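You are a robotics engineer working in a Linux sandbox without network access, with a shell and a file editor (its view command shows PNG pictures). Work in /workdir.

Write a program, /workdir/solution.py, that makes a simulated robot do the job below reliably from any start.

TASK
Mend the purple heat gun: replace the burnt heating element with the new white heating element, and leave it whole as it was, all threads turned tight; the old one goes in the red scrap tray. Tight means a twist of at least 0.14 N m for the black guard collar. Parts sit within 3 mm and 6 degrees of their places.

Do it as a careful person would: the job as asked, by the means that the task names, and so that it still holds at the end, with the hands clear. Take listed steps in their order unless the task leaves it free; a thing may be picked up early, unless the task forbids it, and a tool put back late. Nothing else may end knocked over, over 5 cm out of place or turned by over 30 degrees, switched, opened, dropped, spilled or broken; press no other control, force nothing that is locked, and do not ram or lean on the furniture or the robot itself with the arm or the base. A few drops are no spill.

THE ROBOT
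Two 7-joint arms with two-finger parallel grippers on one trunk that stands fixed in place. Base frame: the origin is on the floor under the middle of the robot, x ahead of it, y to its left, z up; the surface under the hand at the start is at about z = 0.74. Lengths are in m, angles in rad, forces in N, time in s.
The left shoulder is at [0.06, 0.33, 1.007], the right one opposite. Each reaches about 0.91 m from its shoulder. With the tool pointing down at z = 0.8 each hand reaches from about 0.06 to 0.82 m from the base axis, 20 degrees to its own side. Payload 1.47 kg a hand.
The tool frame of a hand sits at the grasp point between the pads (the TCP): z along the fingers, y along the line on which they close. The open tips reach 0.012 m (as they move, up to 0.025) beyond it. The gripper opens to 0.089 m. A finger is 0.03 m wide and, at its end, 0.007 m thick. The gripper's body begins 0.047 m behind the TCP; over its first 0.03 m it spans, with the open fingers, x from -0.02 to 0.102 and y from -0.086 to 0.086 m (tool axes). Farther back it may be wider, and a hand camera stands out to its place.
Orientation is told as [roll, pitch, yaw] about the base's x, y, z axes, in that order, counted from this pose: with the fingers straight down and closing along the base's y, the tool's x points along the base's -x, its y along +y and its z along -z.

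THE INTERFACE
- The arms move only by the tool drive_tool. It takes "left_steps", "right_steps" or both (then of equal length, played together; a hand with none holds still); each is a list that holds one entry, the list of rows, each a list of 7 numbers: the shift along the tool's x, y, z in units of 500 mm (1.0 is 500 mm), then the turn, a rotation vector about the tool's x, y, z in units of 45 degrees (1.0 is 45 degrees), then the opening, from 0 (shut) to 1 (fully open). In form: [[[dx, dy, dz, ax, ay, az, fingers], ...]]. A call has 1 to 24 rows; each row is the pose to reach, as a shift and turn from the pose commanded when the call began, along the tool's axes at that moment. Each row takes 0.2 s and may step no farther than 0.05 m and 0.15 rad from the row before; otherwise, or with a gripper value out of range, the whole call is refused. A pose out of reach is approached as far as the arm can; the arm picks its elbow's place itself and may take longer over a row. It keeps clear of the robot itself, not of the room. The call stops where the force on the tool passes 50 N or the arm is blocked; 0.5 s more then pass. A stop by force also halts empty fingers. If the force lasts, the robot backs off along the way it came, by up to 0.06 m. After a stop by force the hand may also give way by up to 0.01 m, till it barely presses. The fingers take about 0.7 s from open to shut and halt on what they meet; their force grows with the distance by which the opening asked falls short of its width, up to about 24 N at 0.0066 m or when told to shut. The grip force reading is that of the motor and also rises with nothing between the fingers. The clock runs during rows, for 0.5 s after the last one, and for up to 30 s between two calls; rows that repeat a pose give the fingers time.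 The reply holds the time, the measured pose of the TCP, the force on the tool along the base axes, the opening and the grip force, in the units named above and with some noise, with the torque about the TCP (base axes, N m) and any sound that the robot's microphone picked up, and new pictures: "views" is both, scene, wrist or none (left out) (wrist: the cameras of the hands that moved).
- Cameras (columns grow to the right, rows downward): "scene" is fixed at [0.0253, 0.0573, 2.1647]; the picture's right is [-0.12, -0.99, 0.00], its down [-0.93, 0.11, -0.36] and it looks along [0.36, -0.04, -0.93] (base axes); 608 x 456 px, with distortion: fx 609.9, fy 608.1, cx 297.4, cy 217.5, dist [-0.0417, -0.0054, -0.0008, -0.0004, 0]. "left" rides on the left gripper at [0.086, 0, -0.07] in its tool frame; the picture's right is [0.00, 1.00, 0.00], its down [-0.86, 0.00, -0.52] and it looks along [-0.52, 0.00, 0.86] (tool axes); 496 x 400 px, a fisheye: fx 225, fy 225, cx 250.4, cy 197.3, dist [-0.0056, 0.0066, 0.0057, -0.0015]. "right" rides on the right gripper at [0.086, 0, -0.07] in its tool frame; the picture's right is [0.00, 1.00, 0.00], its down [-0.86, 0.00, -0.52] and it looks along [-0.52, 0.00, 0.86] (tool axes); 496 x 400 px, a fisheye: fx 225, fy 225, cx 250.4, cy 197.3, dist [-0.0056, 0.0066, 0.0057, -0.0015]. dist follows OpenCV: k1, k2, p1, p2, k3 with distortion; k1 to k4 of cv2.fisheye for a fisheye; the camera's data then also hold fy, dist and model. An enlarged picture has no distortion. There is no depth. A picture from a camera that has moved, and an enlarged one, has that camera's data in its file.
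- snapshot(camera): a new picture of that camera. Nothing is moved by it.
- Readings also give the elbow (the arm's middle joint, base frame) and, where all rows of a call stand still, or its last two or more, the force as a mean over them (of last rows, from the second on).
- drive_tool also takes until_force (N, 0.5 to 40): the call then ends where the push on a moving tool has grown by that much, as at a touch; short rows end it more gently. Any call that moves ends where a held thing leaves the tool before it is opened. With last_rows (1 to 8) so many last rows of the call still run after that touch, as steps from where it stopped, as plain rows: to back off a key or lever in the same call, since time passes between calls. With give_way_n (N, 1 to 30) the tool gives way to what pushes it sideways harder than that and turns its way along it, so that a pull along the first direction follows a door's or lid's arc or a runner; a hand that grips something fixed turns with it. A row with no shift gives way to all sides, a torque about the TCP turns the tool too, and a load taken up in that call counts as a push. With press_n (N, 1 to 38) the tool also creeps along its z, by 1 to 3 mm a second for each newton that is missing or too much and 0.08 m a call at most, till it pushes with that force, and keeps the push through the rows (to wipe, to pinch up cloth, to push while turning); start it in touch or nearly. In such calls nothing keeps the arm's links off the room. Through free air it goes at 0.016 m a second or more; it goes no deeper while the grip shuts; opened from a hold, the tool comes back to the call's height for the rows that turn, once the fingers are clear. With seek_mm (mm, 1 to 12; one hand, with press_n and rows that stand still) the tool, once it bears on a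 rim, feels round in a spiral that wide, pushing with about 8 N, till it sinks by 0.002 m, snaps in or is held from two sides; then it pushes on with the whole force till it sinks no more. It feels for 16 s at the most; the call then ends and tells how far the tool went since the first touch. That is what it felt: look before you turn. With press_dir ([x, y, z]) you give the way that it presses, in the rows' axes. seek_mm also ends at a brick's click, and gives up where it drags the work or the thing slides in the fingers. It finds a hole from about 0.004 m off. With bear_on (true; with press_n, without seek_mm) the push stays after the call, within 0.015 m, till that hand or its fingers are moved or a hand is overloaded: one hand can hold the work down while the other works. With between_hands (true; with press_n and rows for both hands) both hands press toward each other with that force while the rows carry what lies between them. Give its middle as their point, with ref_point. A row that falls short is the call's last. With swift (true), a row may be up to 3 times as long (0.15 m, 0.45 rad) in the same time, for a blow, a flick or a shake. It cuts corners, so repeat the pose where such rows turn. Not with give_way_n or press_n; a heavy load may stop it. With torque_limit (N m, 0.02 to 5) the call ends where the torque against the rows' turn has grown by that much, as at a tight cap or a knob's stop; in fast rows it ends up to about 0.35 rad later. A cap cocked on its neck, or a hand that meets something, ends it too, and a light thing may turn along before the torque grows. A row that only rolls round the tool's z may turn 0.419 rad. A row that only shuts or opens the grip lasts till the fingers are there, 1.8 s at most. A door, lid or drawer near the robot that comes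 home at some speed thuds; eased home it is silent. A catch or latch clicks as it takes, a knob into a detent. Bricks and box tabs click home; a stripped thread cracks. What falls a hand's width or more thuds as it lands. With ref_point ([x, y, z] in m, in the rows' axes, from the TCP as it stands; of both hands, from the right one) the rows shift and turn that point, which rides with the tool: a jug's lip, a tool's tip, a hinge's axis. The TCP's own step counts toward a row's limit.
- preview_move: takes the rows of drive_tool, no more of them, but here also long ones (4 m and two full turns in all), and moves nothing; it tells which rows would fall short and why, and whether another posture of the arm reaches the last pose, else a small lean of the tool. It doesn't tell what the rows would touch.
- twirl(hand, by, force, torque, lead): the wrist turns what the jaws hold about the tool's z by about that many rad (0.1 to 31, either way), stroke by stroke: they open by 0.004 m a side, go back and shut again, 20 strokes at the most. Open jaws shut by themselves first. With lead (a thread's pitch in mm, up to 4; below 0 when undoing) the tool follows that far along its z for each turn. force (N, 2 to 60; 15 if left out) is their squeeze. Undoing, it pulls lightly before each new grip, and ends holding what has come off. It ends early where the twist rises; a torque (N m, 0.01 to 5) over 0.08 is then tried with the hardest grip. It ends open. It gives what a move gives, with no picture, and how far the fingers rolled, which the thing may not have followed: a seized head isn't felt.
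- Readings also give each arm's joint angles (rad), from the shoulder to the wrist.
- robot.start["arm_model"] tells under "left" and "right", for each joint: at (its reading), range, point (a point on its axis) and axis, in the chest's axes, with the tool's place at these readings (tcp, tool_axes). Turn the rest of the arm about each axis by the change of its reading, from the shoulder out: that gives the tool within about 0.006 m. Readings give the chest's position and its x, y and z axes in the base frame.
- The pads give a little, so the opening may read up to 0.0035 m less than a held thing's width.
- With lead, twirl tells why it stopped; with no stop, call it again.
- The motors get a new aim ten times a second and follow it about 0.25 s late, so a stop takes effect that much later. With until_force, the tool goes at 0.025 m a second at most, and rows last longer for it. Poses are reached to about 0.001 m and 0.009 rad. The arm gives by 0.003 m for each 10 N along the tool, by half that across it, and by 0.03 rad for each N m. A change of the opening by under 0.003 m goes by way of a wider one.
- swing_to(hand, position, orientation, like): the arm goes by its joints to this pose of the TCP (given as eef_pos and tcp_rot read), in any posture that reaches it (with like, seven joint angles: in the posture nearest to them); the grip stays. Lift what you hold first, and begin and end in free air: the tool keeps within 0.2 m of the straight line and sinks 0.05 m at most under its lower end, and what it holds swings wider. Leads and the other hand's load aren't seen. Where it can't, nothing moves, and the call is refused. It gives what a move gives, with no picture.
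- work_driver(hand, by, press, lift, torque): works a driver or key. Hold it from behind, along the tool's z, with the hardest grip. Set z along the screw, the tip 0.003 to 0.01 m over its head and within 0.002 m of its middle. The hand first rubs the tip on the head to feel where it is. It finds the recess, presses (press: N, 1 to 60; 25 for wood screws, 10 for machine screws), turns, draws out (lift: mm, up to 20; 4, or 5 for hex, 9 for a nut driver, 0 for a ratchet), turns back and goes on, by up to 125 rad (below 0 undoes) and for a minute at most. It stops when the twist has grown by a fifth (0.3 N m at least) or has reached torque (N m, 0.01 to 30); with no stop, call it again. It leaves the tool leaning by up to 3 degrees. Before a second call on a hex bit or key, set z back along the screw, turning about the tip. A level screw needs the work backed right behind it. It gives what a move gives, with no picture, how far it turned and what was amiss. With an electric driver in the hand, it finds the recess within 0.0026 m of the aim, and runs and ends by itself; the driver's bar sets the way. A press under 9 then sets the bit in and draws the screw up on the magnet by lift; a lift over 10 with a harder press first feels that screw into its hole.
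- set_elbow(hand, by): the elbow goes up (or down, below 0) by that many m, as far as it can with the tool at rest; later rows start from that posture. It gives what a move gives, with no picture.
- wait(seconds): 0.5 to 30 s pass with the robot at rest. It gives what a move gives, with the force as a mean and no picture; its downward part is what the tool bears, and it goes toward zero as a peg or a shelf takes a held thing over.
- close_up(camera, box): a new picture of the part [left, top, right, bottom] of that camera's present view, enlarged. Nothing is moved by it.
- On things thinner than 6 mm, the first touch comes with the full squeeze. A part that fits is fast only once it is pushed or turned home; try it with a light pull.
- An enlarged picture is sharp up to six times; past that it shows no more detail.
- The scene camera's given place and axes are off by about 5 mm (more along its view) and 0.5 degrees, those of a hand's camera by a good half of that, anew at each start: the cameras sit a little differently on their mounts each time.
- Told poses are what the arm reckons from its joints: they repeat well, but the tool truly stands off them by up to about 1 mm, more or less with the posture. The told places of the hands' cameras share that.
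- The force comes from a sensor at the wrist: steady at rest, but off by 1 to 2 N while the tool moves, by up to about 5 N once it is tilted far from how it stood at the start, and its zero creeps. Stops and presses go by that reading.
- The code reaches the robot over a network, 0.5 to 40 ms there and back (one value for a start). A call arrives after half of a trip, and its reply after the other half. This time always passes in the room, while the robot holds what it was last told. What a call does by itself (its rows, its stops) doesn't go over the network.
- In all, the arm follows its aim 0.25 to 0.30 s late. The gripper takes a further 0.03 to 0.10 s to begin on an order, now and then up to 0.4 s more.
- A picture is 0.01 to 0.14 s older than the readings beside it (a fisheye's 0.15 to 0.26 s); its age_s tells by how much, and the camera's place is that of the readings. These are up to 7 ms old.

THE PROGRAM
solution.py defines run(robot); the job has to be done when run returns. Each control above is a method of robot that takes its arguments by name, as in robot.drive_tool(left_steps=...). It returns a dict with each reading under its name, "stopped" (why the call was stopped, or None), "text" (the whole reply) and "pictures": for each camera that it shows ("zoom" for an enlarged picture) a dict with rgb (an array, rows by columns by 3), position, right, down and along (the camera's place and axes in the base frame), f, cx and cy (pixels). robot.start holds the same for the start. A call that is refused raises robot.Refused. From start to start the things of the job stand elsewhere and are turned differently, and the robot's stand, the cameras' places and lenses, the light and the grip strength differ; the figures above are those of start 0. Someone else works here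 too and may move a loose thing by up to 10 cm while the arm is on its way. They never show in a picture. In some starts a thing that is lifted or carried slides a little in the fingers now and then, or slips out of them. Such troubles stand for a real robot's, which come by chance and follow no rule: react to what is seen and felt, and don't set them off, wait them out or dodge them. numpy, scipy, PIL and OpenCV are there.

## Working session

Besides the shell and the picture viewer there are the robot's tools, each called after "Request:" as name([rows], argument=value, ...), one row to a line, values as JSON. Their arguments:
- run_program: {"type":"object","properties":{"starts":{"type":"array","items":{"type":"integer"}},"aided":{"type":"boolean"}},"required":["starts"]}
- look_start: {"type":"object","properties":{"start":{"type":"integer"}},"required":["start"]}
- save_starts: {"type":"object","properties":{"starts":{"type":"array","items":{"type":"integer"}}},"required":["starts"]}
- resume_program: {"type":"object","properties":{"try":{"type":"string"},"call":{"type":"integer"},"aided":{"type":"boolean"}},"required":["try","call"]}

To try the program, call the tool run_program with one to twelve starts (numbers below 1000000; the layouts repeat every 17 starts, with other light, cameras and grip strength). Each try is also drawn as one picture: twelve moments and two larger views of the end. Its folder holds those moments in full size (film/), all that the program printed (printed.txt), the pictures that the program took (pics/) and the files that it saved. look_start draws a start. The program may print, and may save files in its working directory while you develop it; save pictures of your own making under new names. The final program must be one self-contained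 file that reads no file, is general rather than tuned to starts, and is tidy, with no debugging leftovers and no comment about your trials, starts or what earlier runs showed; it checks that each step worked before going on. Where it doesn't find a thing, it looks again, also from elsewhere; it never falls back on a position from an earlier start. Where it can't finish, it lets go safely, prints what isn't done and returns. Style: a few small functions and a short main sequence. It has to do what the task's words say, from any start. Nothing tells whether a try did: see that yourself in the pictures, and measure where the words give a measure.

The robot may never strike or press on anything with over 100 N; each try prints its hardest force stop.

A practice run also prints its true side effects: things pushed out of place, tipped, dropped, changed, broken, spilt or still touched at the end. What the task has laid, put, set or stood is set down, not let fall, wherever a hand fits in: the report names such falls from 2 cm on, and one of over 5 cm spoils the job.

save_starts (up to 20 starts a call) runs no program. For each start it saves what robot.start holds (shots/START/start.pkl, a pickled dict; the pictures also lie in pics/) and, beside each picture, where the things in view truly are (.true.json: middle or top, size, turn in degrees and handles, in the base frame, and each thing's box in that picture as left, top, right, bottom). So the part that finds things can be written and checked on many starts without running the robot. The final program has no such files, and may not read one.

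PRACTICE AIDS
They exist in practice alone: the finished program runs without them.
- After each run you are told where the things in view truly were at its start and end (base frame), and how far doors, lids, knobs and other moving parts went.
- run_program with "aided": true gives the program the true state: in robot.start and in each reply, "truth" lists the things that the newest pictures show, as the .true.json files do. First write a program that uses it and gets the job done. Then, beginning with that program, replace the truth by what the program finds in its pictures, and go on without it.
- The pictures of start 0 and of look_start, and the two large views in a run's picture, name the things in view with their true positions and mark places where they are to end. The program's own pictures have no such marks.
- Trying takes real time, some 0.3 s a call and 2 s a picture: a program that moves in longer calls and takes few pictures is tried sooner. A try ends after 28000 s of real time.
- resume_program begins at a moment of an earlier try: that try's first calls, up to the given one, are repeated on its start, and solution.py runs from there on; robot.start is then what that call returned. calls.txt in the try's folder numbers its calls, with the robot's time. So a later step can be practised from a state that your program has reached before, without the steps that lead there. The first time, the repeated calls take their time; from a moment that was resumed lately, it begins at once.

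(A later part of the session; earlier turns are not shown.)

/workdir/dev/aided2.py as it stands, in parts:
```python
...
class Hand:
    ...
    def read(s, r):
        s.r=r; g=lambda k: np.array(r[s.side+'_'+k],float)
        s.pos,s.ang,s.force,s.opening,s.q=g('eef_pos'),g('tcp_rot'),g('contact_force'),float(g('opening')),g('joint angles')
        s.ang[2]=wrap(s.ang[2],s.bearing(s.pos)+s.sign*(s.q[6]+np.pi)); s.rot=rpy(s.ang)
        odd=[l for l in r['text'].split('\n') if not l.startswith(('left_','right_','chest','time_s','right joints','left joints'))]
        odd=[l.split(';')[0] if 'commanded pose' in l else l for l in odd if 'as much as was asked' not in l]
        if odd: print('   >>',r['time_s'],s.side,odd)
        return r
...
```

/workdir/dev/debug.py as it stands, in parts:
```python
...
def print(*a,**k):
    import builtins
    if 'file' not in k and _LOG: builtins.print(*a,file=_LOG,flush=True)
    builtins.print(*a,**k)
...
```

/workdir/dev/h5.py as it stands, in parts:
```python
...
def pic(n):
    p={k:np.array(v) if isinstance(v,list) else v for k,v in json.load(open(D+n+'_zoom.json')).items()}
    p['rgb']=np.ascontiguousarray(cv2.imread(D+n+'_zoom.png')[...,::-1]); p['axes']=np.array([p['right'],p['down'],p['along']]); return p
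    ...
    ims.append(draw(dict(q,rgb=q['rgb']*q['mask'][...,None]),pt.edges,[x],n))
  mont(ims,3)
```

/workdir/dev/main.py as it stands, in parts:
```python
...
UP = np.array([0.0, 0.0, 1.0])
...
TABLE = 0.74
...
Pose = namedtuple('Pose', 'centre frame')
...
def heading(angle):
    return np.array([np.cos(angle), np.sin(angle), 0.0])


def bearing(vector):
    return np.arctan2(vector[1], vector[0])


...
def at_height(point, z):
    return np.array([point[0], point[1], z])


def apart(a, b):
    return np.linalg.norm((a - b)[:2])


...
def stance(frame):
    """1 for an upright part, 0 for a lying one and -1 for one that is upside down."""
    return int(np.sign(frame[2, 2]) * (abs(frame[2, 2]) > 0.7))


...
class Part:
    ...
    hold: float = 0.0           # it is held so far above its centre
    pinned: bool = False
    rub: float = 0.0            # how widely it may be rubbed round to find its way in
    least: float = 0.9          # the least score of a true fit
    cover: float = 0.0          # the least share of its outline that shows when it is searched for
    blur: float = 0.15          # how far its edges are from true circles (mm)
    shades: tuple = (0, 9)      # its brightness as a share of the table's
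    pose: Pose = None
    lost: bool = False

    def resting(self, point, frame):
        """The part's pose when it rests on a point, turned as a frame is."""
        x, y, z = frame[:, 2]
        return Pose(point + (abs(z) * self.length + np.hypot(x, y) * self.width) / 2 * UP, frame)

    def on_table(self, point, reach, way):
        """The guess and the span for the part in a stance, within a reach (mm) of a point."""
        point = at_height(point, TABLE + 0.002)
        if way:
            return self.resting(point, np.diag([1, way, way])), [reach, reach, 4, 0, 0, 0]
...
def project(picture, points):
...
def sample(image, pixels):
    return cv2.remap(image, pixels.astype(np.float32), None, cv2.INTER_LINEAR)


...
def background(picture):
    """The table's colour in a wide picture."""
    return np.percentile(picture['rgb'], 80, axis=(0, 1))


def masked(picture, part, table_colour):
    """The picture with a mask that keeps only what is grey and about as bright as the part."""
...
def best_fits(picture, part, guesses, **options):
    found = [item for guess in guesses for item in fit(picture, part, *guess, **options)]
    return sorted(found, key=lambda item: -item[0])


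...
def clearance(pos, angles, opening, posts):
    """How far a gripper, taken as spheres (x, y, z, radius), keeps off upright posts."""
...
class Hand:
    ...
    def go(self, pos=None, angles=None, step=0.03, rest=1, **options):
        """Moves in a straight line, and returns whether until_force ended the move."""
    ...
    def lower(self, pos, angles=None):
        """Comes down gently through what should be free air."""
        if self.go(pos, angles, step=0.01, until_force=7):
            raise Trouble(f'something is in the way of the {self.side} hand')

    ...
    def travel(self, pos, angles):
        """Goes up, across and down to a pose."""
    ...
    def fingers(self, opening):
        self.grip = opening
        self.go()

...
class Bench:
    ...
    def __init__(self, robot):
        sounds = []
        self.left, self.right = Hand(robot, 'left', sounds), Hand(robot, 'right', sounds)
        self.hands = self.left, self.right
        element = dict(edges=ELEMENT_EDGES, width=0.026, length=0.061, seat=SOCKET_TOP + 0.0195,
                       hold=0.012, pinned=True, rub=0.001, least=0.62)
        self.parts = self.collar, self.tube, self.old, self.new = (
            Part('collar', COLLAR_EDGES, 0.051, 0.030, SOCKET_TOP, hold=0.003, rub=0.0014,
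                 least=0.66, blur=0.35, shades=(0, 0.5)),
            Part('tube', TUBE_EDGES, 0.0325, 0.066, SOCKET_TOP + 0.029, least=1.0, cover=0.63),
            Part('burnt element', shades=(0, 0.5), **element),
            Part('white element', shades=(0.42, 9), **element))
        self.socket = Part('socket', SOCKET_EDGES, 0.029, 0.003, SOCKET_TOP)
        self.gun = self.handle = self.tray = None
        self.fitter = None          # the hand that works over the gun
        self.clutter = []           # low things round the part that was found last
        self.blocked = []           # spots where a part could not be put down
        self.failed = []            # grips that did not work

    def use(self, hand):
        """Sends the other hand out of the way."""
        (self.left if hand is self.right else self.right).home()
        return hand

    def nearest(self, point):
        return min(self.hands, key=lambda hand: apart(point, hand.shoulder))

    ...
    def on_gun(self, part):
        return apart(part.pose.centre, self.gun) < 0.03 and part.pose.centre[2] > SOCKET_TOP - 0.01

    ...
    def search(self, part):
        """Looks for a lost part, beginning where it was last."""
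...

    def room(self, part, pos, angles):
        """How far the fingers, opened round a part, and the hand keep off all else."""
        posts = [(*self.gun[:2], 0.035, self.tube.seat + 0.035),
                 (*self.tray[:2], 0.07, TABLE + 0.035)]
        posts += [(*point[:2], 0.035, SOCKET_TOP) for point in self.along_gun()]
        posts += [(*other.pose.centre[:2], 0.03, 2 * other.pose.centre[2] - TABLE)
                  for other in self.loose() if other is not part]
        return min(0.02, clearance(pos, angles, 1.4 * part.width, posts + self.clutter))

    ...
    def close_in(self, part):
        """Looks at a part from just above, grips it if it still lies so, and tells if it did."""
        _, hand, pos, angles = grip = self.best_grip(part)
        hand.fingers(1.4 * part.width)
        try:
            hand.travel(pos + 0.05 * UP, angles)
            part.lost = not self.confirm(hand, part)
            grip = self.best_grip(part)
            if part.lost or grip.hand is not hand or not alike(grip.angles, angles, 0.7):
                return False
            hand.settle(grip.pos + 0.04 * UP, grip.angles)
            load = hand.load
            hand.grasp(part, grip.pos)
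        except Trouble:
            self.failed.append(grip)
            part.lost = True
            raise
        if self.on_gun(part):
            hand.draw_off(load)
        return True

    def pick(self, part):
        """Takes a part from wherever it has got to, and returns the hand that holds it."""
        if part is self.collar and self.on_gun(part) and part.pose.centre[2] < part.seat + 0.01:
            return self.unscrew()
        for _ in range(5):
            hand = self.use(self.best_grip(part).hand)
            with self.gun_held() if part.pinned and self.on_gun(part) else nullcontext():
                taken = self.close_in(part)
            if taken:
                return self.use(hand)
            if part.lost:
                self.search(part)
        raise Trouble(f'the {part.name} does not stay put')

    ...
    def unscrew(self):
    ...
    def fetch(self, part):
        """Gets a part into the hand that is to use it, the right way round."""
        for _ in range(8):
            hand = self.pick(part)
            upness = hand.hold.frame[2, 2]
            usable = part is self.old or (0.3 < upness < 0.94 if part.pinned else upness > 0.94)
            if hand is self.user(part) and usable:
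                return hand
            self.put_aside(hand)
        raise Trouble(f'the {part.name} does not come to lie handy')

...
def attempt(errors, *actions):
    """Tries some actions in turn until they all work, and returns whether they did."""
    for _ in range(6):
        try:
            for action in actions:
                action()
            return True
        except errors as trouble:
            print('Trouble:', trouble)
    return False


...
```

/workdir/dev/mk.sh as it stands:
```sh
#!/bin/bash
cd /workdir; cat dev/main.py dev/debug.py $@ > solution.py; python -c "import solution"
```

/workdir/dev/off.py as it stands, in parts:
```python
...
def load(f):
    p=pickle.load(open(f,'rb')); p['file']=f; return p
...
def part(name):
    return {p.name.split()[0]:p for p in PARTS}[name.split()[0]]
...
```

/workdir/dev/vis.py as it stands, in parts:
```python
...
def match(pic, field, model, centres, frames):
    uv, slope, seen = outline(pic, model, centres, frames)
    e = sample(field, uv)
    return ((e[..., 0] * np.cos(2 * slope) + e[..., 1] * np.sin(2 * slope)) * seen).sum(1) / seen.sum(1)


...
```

View /workdir/dev/m0.png

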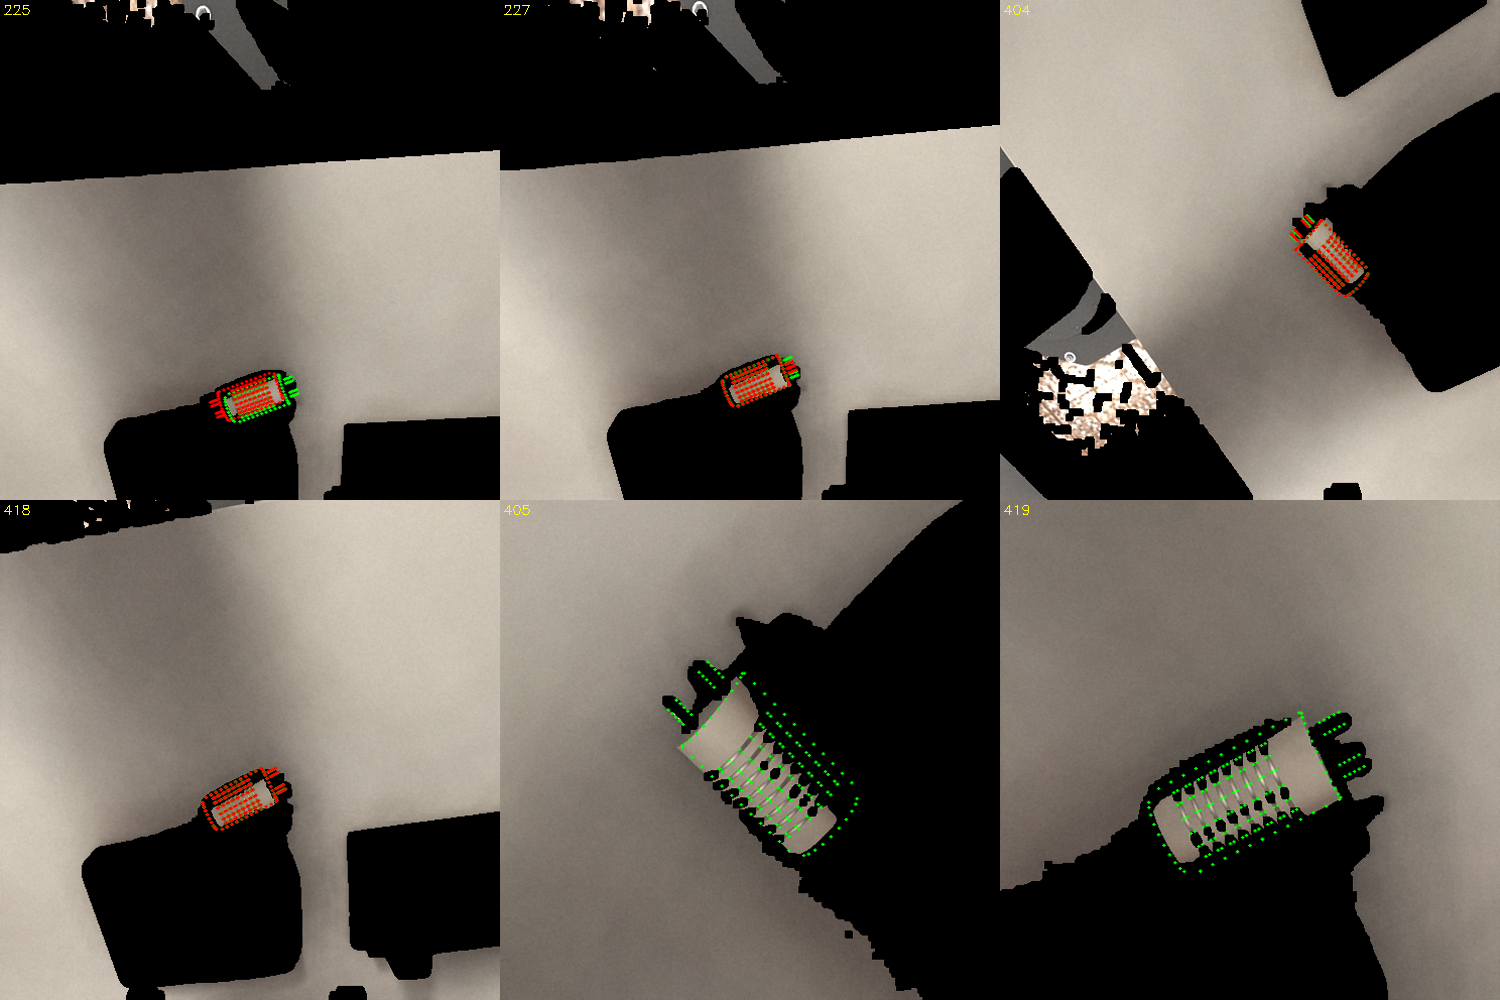

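```bash
cd /workdir/dev; cat > h6.py <<'E'
from off import *
import re, dataclasses
from multiprocessing import Pool
pt=part('white')
def items():
    out=[]
    for log in sorted(glob.glob('/workdir/runs/03[3-9]*/log.txt')+glob.glob('/workdir/runs/042*/log.txt')):
        wide=None
        for l in open(log):
            m=re.match(r'(\d+) t\d+ . white +(\S+) .* spy<',l)
            if m: out.append((log[:-7]+'%s_white.pkl'%m[1],float(m[2])))
    return out
if __name__=='__main__':
    L=items(); print(len(L)); res=[]; col=None
    for f,s in L:
        try: p=load(f)
        except Exception: continue
        wide=p['kw'].get('mesh')==5
        if wide: col=background(p)
        res.append((f,s,wide,col))
    pickle.dump(res,open('h6.pk','wb'))
    print('wide',np.sort([s for f,s,w,c in res if w]).round(2)); print('close',np.sort([s for f,s,w,c in res if not w]).round(2))
E
python h6.py
```

```text
549
wide [0.09 0.09 0.09 0.09 0.1  0.1  0.1  0.1  0.1  0.1  0.11 0.12 0.12 0.12 0.12 0.12 0.12 0.13 0.13 0.13 0.13 0.13 0.13 0.13 0.13 0.13 0.13 0.14 0.14 0.14 0.14 0.14 0.14
 0.15 0.15 0.15 0.15 0.15 0.15 0.15 0.15 0.16 0.16 0.16 0.16 0.16 0.16 0.17 0.17 0.17 0.18 0.18 0.18 0.18 0.18 0.19 0.19 0.19 0.19 0.19 0.19 0.19 0.19 0.19 0.19 0.19
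 0.2  0.2  0.2  0.2  0.2  0.2  0.2  0.2  0.2  0.2  0.21 0.21 0.21 0.21 0.21 0.21 0.21 0.22 0.22 0.22 0.22 0.22 0.22 0.22 0.22 0.22 0.22 0.22 0.22 0.22 0.23 0.23 0.23
 0.23 0.23 0.23 0.23 0.23 0.23 0.23 0.23 0.23 0.23 0.23 0.23 0.23 0.23 0.23 0.24 0.24 0.24 0.24 0.24 0.24 0.25 0.25 0.25 0.25 0.25 0.25 0.25 0.25 0.25 0.25 0.25 0.26
 0.26 0.26 0.26 0.26 0.26 0.26 0.26 0.26 0.27 0.27 0.27 0.27 0.27 0.27 0.28 0.28 0.28 0.28 0.28 0.29 0.29 0.29 0.29 0.29 0.29 0.29 0.29 0.29 0.29 0.29 0.29 0.29 0.29
 0.3  0.3  0.3  0.3  0.3  0.3  0.3  0.3  0.3  0.3  0.3  0.31 0.31 0.31 0.31 0.31 0.31 0.31 0.31 0.31 0.31 0.32 0.32 0.32 0.32 0.32 0.32 0.32 0.33 0.33 0.33 0.33 0.33
 0.34 0.34 0.34 0.34 0.34 0.34 0.34 0.34 0.34 0.35 0.35 0.35 0.35 0.35 0.35 0.36 0.37 0.38 0.38 0.38 0.38 0.39 0.39 0.39 0.39 0.39 0.39 0.39 0.39 0.39 0.39 0.39 0.39
 0.4  0.4  0.4  0.4  0.4  0.4  0.4  0.4  0.4  0.41 0.41 0.41 0.41 0.41 0.41 0.41 0.42 0.42 0.42 0.42 0.43 0.43 0.45 0.46 0.49 0.49 0.5  0.52 0.53 0.54 0.55 0.56 0.56
 0.57 0.58 0.59 0.59 0.59 0.6  0.6  0.6  0.6  0.62 0.62 0.63 0.66 0.66 0.68 0.68 0.69 0.7  0.7  0.72 0.73 0.73 0.74 0.74 0.76 0.76 0.79 0.82 0.82 0.84 0.87 0.87 0.87
 0.87 0.88 0.9  0.91 0.95 0.95 0.95 0.96 1.   1.   1.02 1.05 1.08 1.09 1.11 1.11 1.12 1.16 1.16 1.17 1.2 ]
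close [0.1  0.11 0.12 0.13 0.13 0.14 0.14 0.14 0.14 0.15 0.15 0.15 0.15 0.15 0.15 0.16 0.16 0.16 0.16 0.16 0.17 0.17 0.17 0.17 0.18 0.18 0.18 0.18 0.18 0.19 0.19 0.19 0.19
 0.2  0.2  0.2  0.2  0.2  0.2  0.2  0.2  0.2  0.21 0.21 0.21 0.21 0.21 0.21 0.21 0.21 0.22 0.22 0.22 0.22 0.22 0.23 0.23 0.23 0.23 0.23 0.23 0.24 0.24 0.24 0.24 0.24
 0.24 0.24 0.24 0.25 0.25 0.25 0.25 0.25 0.25 0.25 0.25 0.25 0.25 0.26 0.26 0.26 0.26 0.26 0.26 0.26 0.26 0.26 0.26 0.26 0.26 0.26 0.26 0.27 0.27 0.27 0.27 0.27 0.27
 0.27 0.27 0.27 0.27 0.27 0.27 0.28 0.28 0.28 0.28 0.28 0.28 0.28 0.28 0.28 0.28 0.28 0.28 0.29 0.29 0.29 0.29 0.29 0.29 0.29 0.29 0.3  0.3  0.3  0.3  0.3  0.3  0.31
 0.32 0.32 0.33 0.33 0.33 0.33 0.33 0.33 0.33 0.34 0.34 0.35 0.37 0.38 0.39 0.61 0.64 0.72 0.73 0.79 0.82 0.84 0.86 0.92 0.92 0.98 0.99 1.01 1.04 1.05 1.05 1.05 1.06
 1.08 1.08 1.09 1.1  1.1  1.1  1.1  1.1  1.11 1.11 1.11 1.12 1.13 1.13 1.13 1.13 1.15 1.17 1.17 1.17 1.18 1.18 1.19 1.19 1.19 1.19 1.21 1.22 1.22 1.23 1.27 1.28 1.29
 1.29 1.29 1.3  1.3  1.3  1.3  1.3  1.32 1.34 1.34 1.37 1.38 1.38 1.39 1.41 1.42 1.44 1.45 1.45 1.45 1.46 1.48 1.49 1.5  1.51 1.51 1.54 1.55 1.63 1.65 1.67 1.69 1.7 ]
```

```bash
cd /workdir/dev; cat > h7.py <<'E'
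import os; os.environ['OMP_NUM_THREADS']='1'; os.environ['OPENBLAS_NUM_THREADS']='1'
from off import *
import dataclasses
from multiprocessing import Pool
cv2.setNumThreads(1)
pt=part('white')
def job(a):
    f,s,wide,col=a; p=load(f); out=[]
    for lo in (0.3,0.2):
        q=masked(p,dataclasses.replace(pt,shades=(lo,9)),col)
        sc,pose=best_fits(q,pt,[(Pose(*g),sp) for g,sp in p['guesses']],**p['kw'])[0]
        spots = pose.centre + np.mgrid[-5:6, -5:6, :1][..., 0].transpose(1, 2, 0) / 1000
        out+=[sc,np.median(sample(p['rgb'], project(p, spots)) / col),apart(pose.centre,p['out'][0][1][0])]
    return f,s,wide,out
if __name__=='__main__':
    R=pickle.load(open('h6.pk','rb')); C=sorted([r for r in R if not r[2]],key=lambda r:r[1])
    neg=[r for r in C if r[1]<0.5]; pos=[r for r in C if 0.5<r[1]<1.07]
    with Pool(2) as P:
        for f,s,w,o in P.imap(job,neg[::3]+pos): print(f[14:],'%.2f'%s,np.round(o,2),flush=True)
E
time python h7.py
```

```text
042_start148/015_white.pkl 0.10 [0.1  0.63 0.   0.1  0.63 0.  ]
035_start107/015_white.pkl 0.13 [0.15 0.55 0.02 0.15 0.55 0.02]
035_start113/122_white.pkl 0.14 [0.19 0.91 0.02 0.16 0.91 0.03]
033_start81/015_white.pkl 0.15 [0.15 0.84 0.03 0.15 0.84 0.03]
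035_start113/149_white.pkl 0.15 [0.15 0.9  0.02 0.14 0.87 0.03]
034_start84/012_white.pkl 0.16 [0.16 0.78 0.01 0.16 0.78 0.01]
035_start113/068_white.pkl 0.16 [0.17 0.91 0.03 0.18 0.91 0.03]
035_start113/078_white.pkl 0.17 [0.17 1.11 0.   0.17 1.11 0.  ]
033_start90/020_white.pkl 0.18 [0.18 1.07 0.   0.23 1.09 0.03]
035_start113/196_white.pkl 0.18 [0.2  0.58 0.   0.2  0.47 0.04]
035_start113/106_white.pkl 0.19 [0.23 0.52 0.01 0.23 0.52 0.01]
035_start103/019_white.pkl 0.20 [0.2  0.65 0.01 0.23 1.03 0.03]
035_start113/159_white.pkl 0.20 [0.2  1.07 0.   0.2  1.07 0.  ]
037_start120/020_white.pkl 0.20 [0.23 0.98 0.03 0.26 0.98 0.03]
033_start79/019_white.pkl 0.21 [0.21 1.11 0.   0.21 1.11 0.  ]
035_start113/141_white.pkl 0.21 [0.25 0.92 0.   0.27 0.92 0.  ]
039_start130/016_white.pkl 0.21 [0.25 0.81 0.03 0.24 1.05 0.01]
034_start96/021_white.pkl 0.22 [0.22 1.17 0.   0.24 1.17 0.  ]
042_start147/015_white.pkl 0.22 [0.24 0.83 0.01 0.23 0.83 0.02]
035_start107/024_white.pkl 0.23 [0.27 1.07 0.01 0.35 0.52 0.03]
039_start141/021_white.pkl 0.23 [0.23 1.07 0.   0.23 1.07 0.  ]
033_start90/024_white.pkl 0.24 [0.24 1.03 0.   0.25 1.04 0.02]
035_start103/018_white.pkl 0.24 [0.24 1.04 0.   0.23 1.04 0.  ]
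035_start113/014_white.pkl 0.25 [0.25 1.07 0.   0.3  1.09 0.02]
035_start113/073_white.pkl 0.25 [0.26 1.16 0.   0.3  1.16 0.  ]
035_start113/181_white.pkl 0.25 [0.25 1.09 0.   0.29 1.09 0.01]
037_start124/017_white.pkl 0.25 [0.25 0.89 0.   0.25 0.89 0.  ]
034_start96/014_white.pkl 0.26 [0.27 1.05 0.   0.29 1.05 0.  ]
035_start107/023_white.pkl 0.26 [0.26 1.1  0.   0.26 1.1  0.  ]
035_start113/118_white.pkl 0.26 [0.25 0.77 0.01 0.45 0.78 0.01]
037_start124/022_white.pkl 0.26 [0.31 0.7  0.02 0.31 0.7  0.02]
033_start79/018_white.pkl 0.27 [0.28 1.17 0.   0.3  1.17 0.  ]
035_start113/102_white.pkl 0.27 [0.28 1.15 0.   0.3  1.15 0.  ]
035_start113/157_white.pkl 0.27 [0.27 1.06 0.   0.3  1.06 0.  ]
042_start140/017_white.pkl 0.27 [0.27 1.11 0.   0.27 1.11 0.  ]
033_start86/017_white.pkl 0.28 [0.16 0.89 0.01 0.24 0.92 0.01]
034_start96/020_white.pkl 0.28 [0.3  1.09 0.   0.32 1.09 0.  ]
035_start113/019_white.pkl 0.28 [0.29 1.22 0.   0.29 1.22 0.  ]
035_start113/199_white.pkl 0.28 [0.26 0.21 0.   0.33 0.47 0.01]
033_start89/018_white.pkl 0.29 [0.3  0.7  0.   0.33 0.52 0.  ]
035_start113/145_white.pkl 0.29 [0.29 0.96 0.   0.38 0.21 0.03]
037_start120/019_white.pkl 0.29 [0.3  1.08 0.   0.41 1.08 0.  ]
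035_start113/054_white.pkl 0.30 [0.42 0.74 0.   0.42 0.74 0.  ]
035_start113/158_white.pkl 0.30 [0.31 0.51 0.01 0.33 0.5  0.02]
034_start96/019_white.pkl 0.32 [0.33 0.49 0.02 0.34 0.53 0.  ]
035_start106/018_white.pkl 0.33 [0.34 0.86 0.   0.36 0.86 0.01]
035_start113/135_white.pkl 0.33 [0.44 0.78 0.01 0.44 0.78 0.01]
039_start136/012_white.pkl 0.34 [0.97 0.7  0.   1.12 0.7  0.  ]
037_start123/018_white.pkl 0.37 [0.37 0.84 0.   0.41 0.84 0.  ]
037_start120/015_white.pkl 0.61 [0.82 0.81 0.   0.81 0.81 0.  ]
042_start137/015_white.pkl 0.64 [0.84 0.85 0.   0.83 0.85 0.  ]
033_start80/017_white.pkl 0.72 [0.72 1.15 0.   0.71 1.15 0.  ]
042_start148/017_white.pkl 0.73 [0.73 1.13 0.   0.73 1.13 0.  ]
037_start124/026_white.pkl 0.79 [1.13 0.75 0.   1.13 0.75 0.  ]
039_start136/019_white.pkl 0.82 [1.32 0.77 0.   1.32 0.77 0.  ]
035_start102/022_white.pkl 0.84 [1.23 0.82 0.   1.23 0.82 0.  ]
039_start131/016_white.pkl 0.86 [0.86 1.17 0.   0.84 1.17 0.  ]
033_start85/012_white.pkl 0.92 [1.27 0.82 0.   1.28 0.82 0.  ]
037_start119/012_white.pkl 0.92 [1.09 0.86 0.   1.16 0.86 0.  ]
038_start120/002_white.pkl 0.98 [1.2  1.01 0.   1.2  1.01 0.  ]
035_start102/019_white.pkl 0.99 [1.43 0.78 0.   1.43 0.78 0.  ]
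039_start134/015_white.pkl 1.01 [1.06 1.01 0.   1.06 1.01 0.  ]
037_start118/013_white.pkl 1.04 [1.04 1.12 0.   1.04 1.12 0.  ]
034_start95/015_white.pkl 1.05 [1.43 0.89 0.   1.51 0.89 0.  ]
035_start107/026_white.pkl 1.05 [1.24 0.8  0.   1.24 0.8  0.  ]
037_start123/021_white.pkl 1.05 [1.36 0.77 0.   1.42 0.77 0.  ]
034_start100/015_white.pkl 1.06 [1.09 0.93 0.   1.1  0.94 0.  ]
real	4m5.687s
user	7m55.859s
sys	0m5.642s
```

```bash
cd /workdir; python - <<'E'
s=open('dev/main.py').read()
def rep(a,b):
    global s
    assert s.count(a)==1,(a,s.count(a)); s=s.replace(a,b)
rep("shades=(0.42, 9)","shades=(0.25, 9)")
rep("""    lost: bool = False

""","""    lost: bool = False
    balked: bool = False        # whether the last try to grip it failed

""")
rep('''    def room(self, part, pos, angles):
        """How far the fingers, opened round a part, and the hand keep off all else."""
''','''    def room(self, part, pos, angles, opening=None):
        """How far the fingers, opened round a part, and the hand keep off all else."""
''')
rep("clearance(pos, angles, 1.4 * part.width, posts + self.clutter))","clearance(pos, angles, opening or 1.4 * part.width, posts + self.clutter))")
rep("""            self.failed.append(grip)
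            part.lost = True
""","""            self.failed.append(grip)
            part.lost = part.balked = True
""")
rep('''    def pick(self, part):
        """Takes a part from wherever it has got to, and returns the hand that holds it."""
        if part is self.collar and self.on_gun(part) and part.pose.centre[2] < part.seat + 0.01:
            return self.unscrew()
''','''    def pull_clear(self, part):
        """Takes a lying part by its ends, and draws it out from beside what hems it in."""
        pos, opening = at_height(part.pose.centre, TABLE + 0.026), part.length + 0.014
        hand = self.use(self.nearest(pos))
        yaws = bearing(part.pose.frame[:, 2]) + np.array([0.5, -0.5]) * np.pi

        def merit(way):
            out, angles = way
            return (self.room(part, pos + 0.009 * out, angles, opening)
                    + self.room(part, pos + 0.04 * out, angles, 0.001) - 0.001 * out[0])

        out, angles = max(((heading(a), [0, 0, b]) for a in yaws for b in yaws), key=merit)
        part.lost = True
        hand.fingers(opening)
        hand.travel(pos + 0.009 * out + 0.05 * UP, angles)
        hand.lower(pos + 0.009 * out)
        hand.fingers(0)
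        hand.go(pos + 0.05 * out + 0.001 * UP, step=0.005, until_force=5)
        hand.fingers(opening)
        self.search(part)

    def pick(self, part):
        """Takes a part from wherever it has got to, and returns the hand that holds it."""
        if part is self.collar and self.on_gun(part) and part.pose.centre[2] < part.seat + 0.01:
            return self.unscrew()
        balked, part.balked = part.balked, False
        if balked and not stance(part.pose.frame):
            self.pull_clear(part)
''')
rep("""    for _ in range(6):
        try:
            for action""","""    for _ in range(8):
        try:
            for action""")
open('dev/main.py','w').write(s)
E
awk 'length>100' dev/main.py; cd dev; sed -i 's/mont(ims,3)/pass/' h5.py; python h5.py; cat > h8.py <<'E'
from h5 import *
# shade of the burnt element against the table
for n in ('225','227','229','404','418'):
    p=pic(n); col=background(p); c=np.array([0.585,-0.171,0.757]); spots=c+np.mgrid[-5:6,-5:6,:1][...,0].transpose(1,2,0)/1000
    print(n,np.median(sample(p['rgb'],project(p,spots))/col))
import re
for log in sorted(glob.glob('/workdir/runs/0[34]*/log.txt')):
    v=[]
    for l in open(log):
        m=re.match(r'(\d+) t\d+ . burnt +(\S+) .* (spy|confirm<close_in)<',l)
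        if m and float(m[2])>0.7:
            try: p=load(log[:-7]+'%s_burnt.pkl'%m[1])
            except Exception: continue
            c=p['out'][0][1][0]; spots=c+np.mgrid[-5:6,-5:6,:1][...,0].transpose(1,2,0)/1000
            v.append(round(float(np.median(sample(p['rgb'],project(p,spots))/np.percentile(p['rgb'],85,axis=(0,1)))),2))
    if v: print(v,end=' ')
E
python h8.py
```

```text
225 (496, 496, 3) [188. 176. 163.]
  wide [(0.58, 0.002), (0.4, 0.002), (0.33, 0.023), (0.25, 0.024), (0.24, 0.04)]
  local 0.6058092537972108 [ 0.503 -0.117  0.751]
  local unmasked 0.7860541083345899 [ 0.503 -0.117  0.751]
227 (496, 496, 3) [198. 186. 172.]
  wide [(0.57, 0.003), (0.43, 0.013), (0.43, 0.013), (0.3, 0.023), (0.2, 0.022)]
  local 0.5821100504433292 [ 0.502 -0.117  0.751]
  local unmasked 0.7713324707372922 [ 0.502 -0.118  0.751]
404 (496, 496, 3) [198. 187. 173.]
  wide [(0.54, 0.004), (0.34, 0.006), (0.34, 0.006), (0.31, 0.016), (0.25, 0.023)]
  local 0.5431343502602917 [ 0.502 -0.112  0.751]
  local unmasked 0.6814038248704686 [ 0.502 -0.112  0.752]
418 (496, 496, 3) [198. 188. 174.]
  wide [(0.57, 0.002), (0.45, 0.011), (0.45, 0.011), (0.29, 0.024), (0.21, 0.01)]
  local 0.5745078108664204 [ 0.502 -0.116  0.751]
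  local unmasked 0.7273331138936959 [ 0.502 -0.116  0.751]
405 0.9077228310736495 [ 0.501 -0.112  0.754] shade 0.7474747474747475
419 1.0251017723117437 [ 0.501 -0.115  0.755] shade 0.723404255319149
225 0.2556818181818182
227 0.2558139534883721
229 0.3228346456692913
404 0.26011560693641617
418 0.25252525252525254
[0.42] [0.36] [0.4] [0.3] [0.41] [0.37] [0.38] [0.4] [0.36] [0.37] [0.37] [0.4] [0.35] [0.4] [0.42] [0.27] [0.38] [0.42] [0.34] [0.35] [0.37] [0.38] [0.37] [0.31] [0.38] [0.36] [0.4] [0.4] [0.3] [0.29] [0.37] [0.38] [0.36] [0.32] [0.35] [0.39] [0.32] [0.3] [0.35] [0.34] [0.38] [0.39] [0.4] [0.3] [0.39] [0.37] [0.43] [0.28] [0.37] [0.43] [0.39] [0.32] [0.36] [0.37] [0.33] [0.35] [0.39] [0.39] [0.29] [0.39] [0.38] [0.37] [0.4] [0.29] [0.32] [0.42] [0.38] [0.31] [0.37] [0.37] [0.39] [0.33] [0.37] [0.37] [0.4] [0.34] [0.39] [0.36] [0.4] [0.39] [0.32] [0.27] [0.35] [0.39] [0.4] [0.31] [0.35] [0.32] [0.39] [0.38] [0.37] [0.32] [0.38] [0.39] 
```

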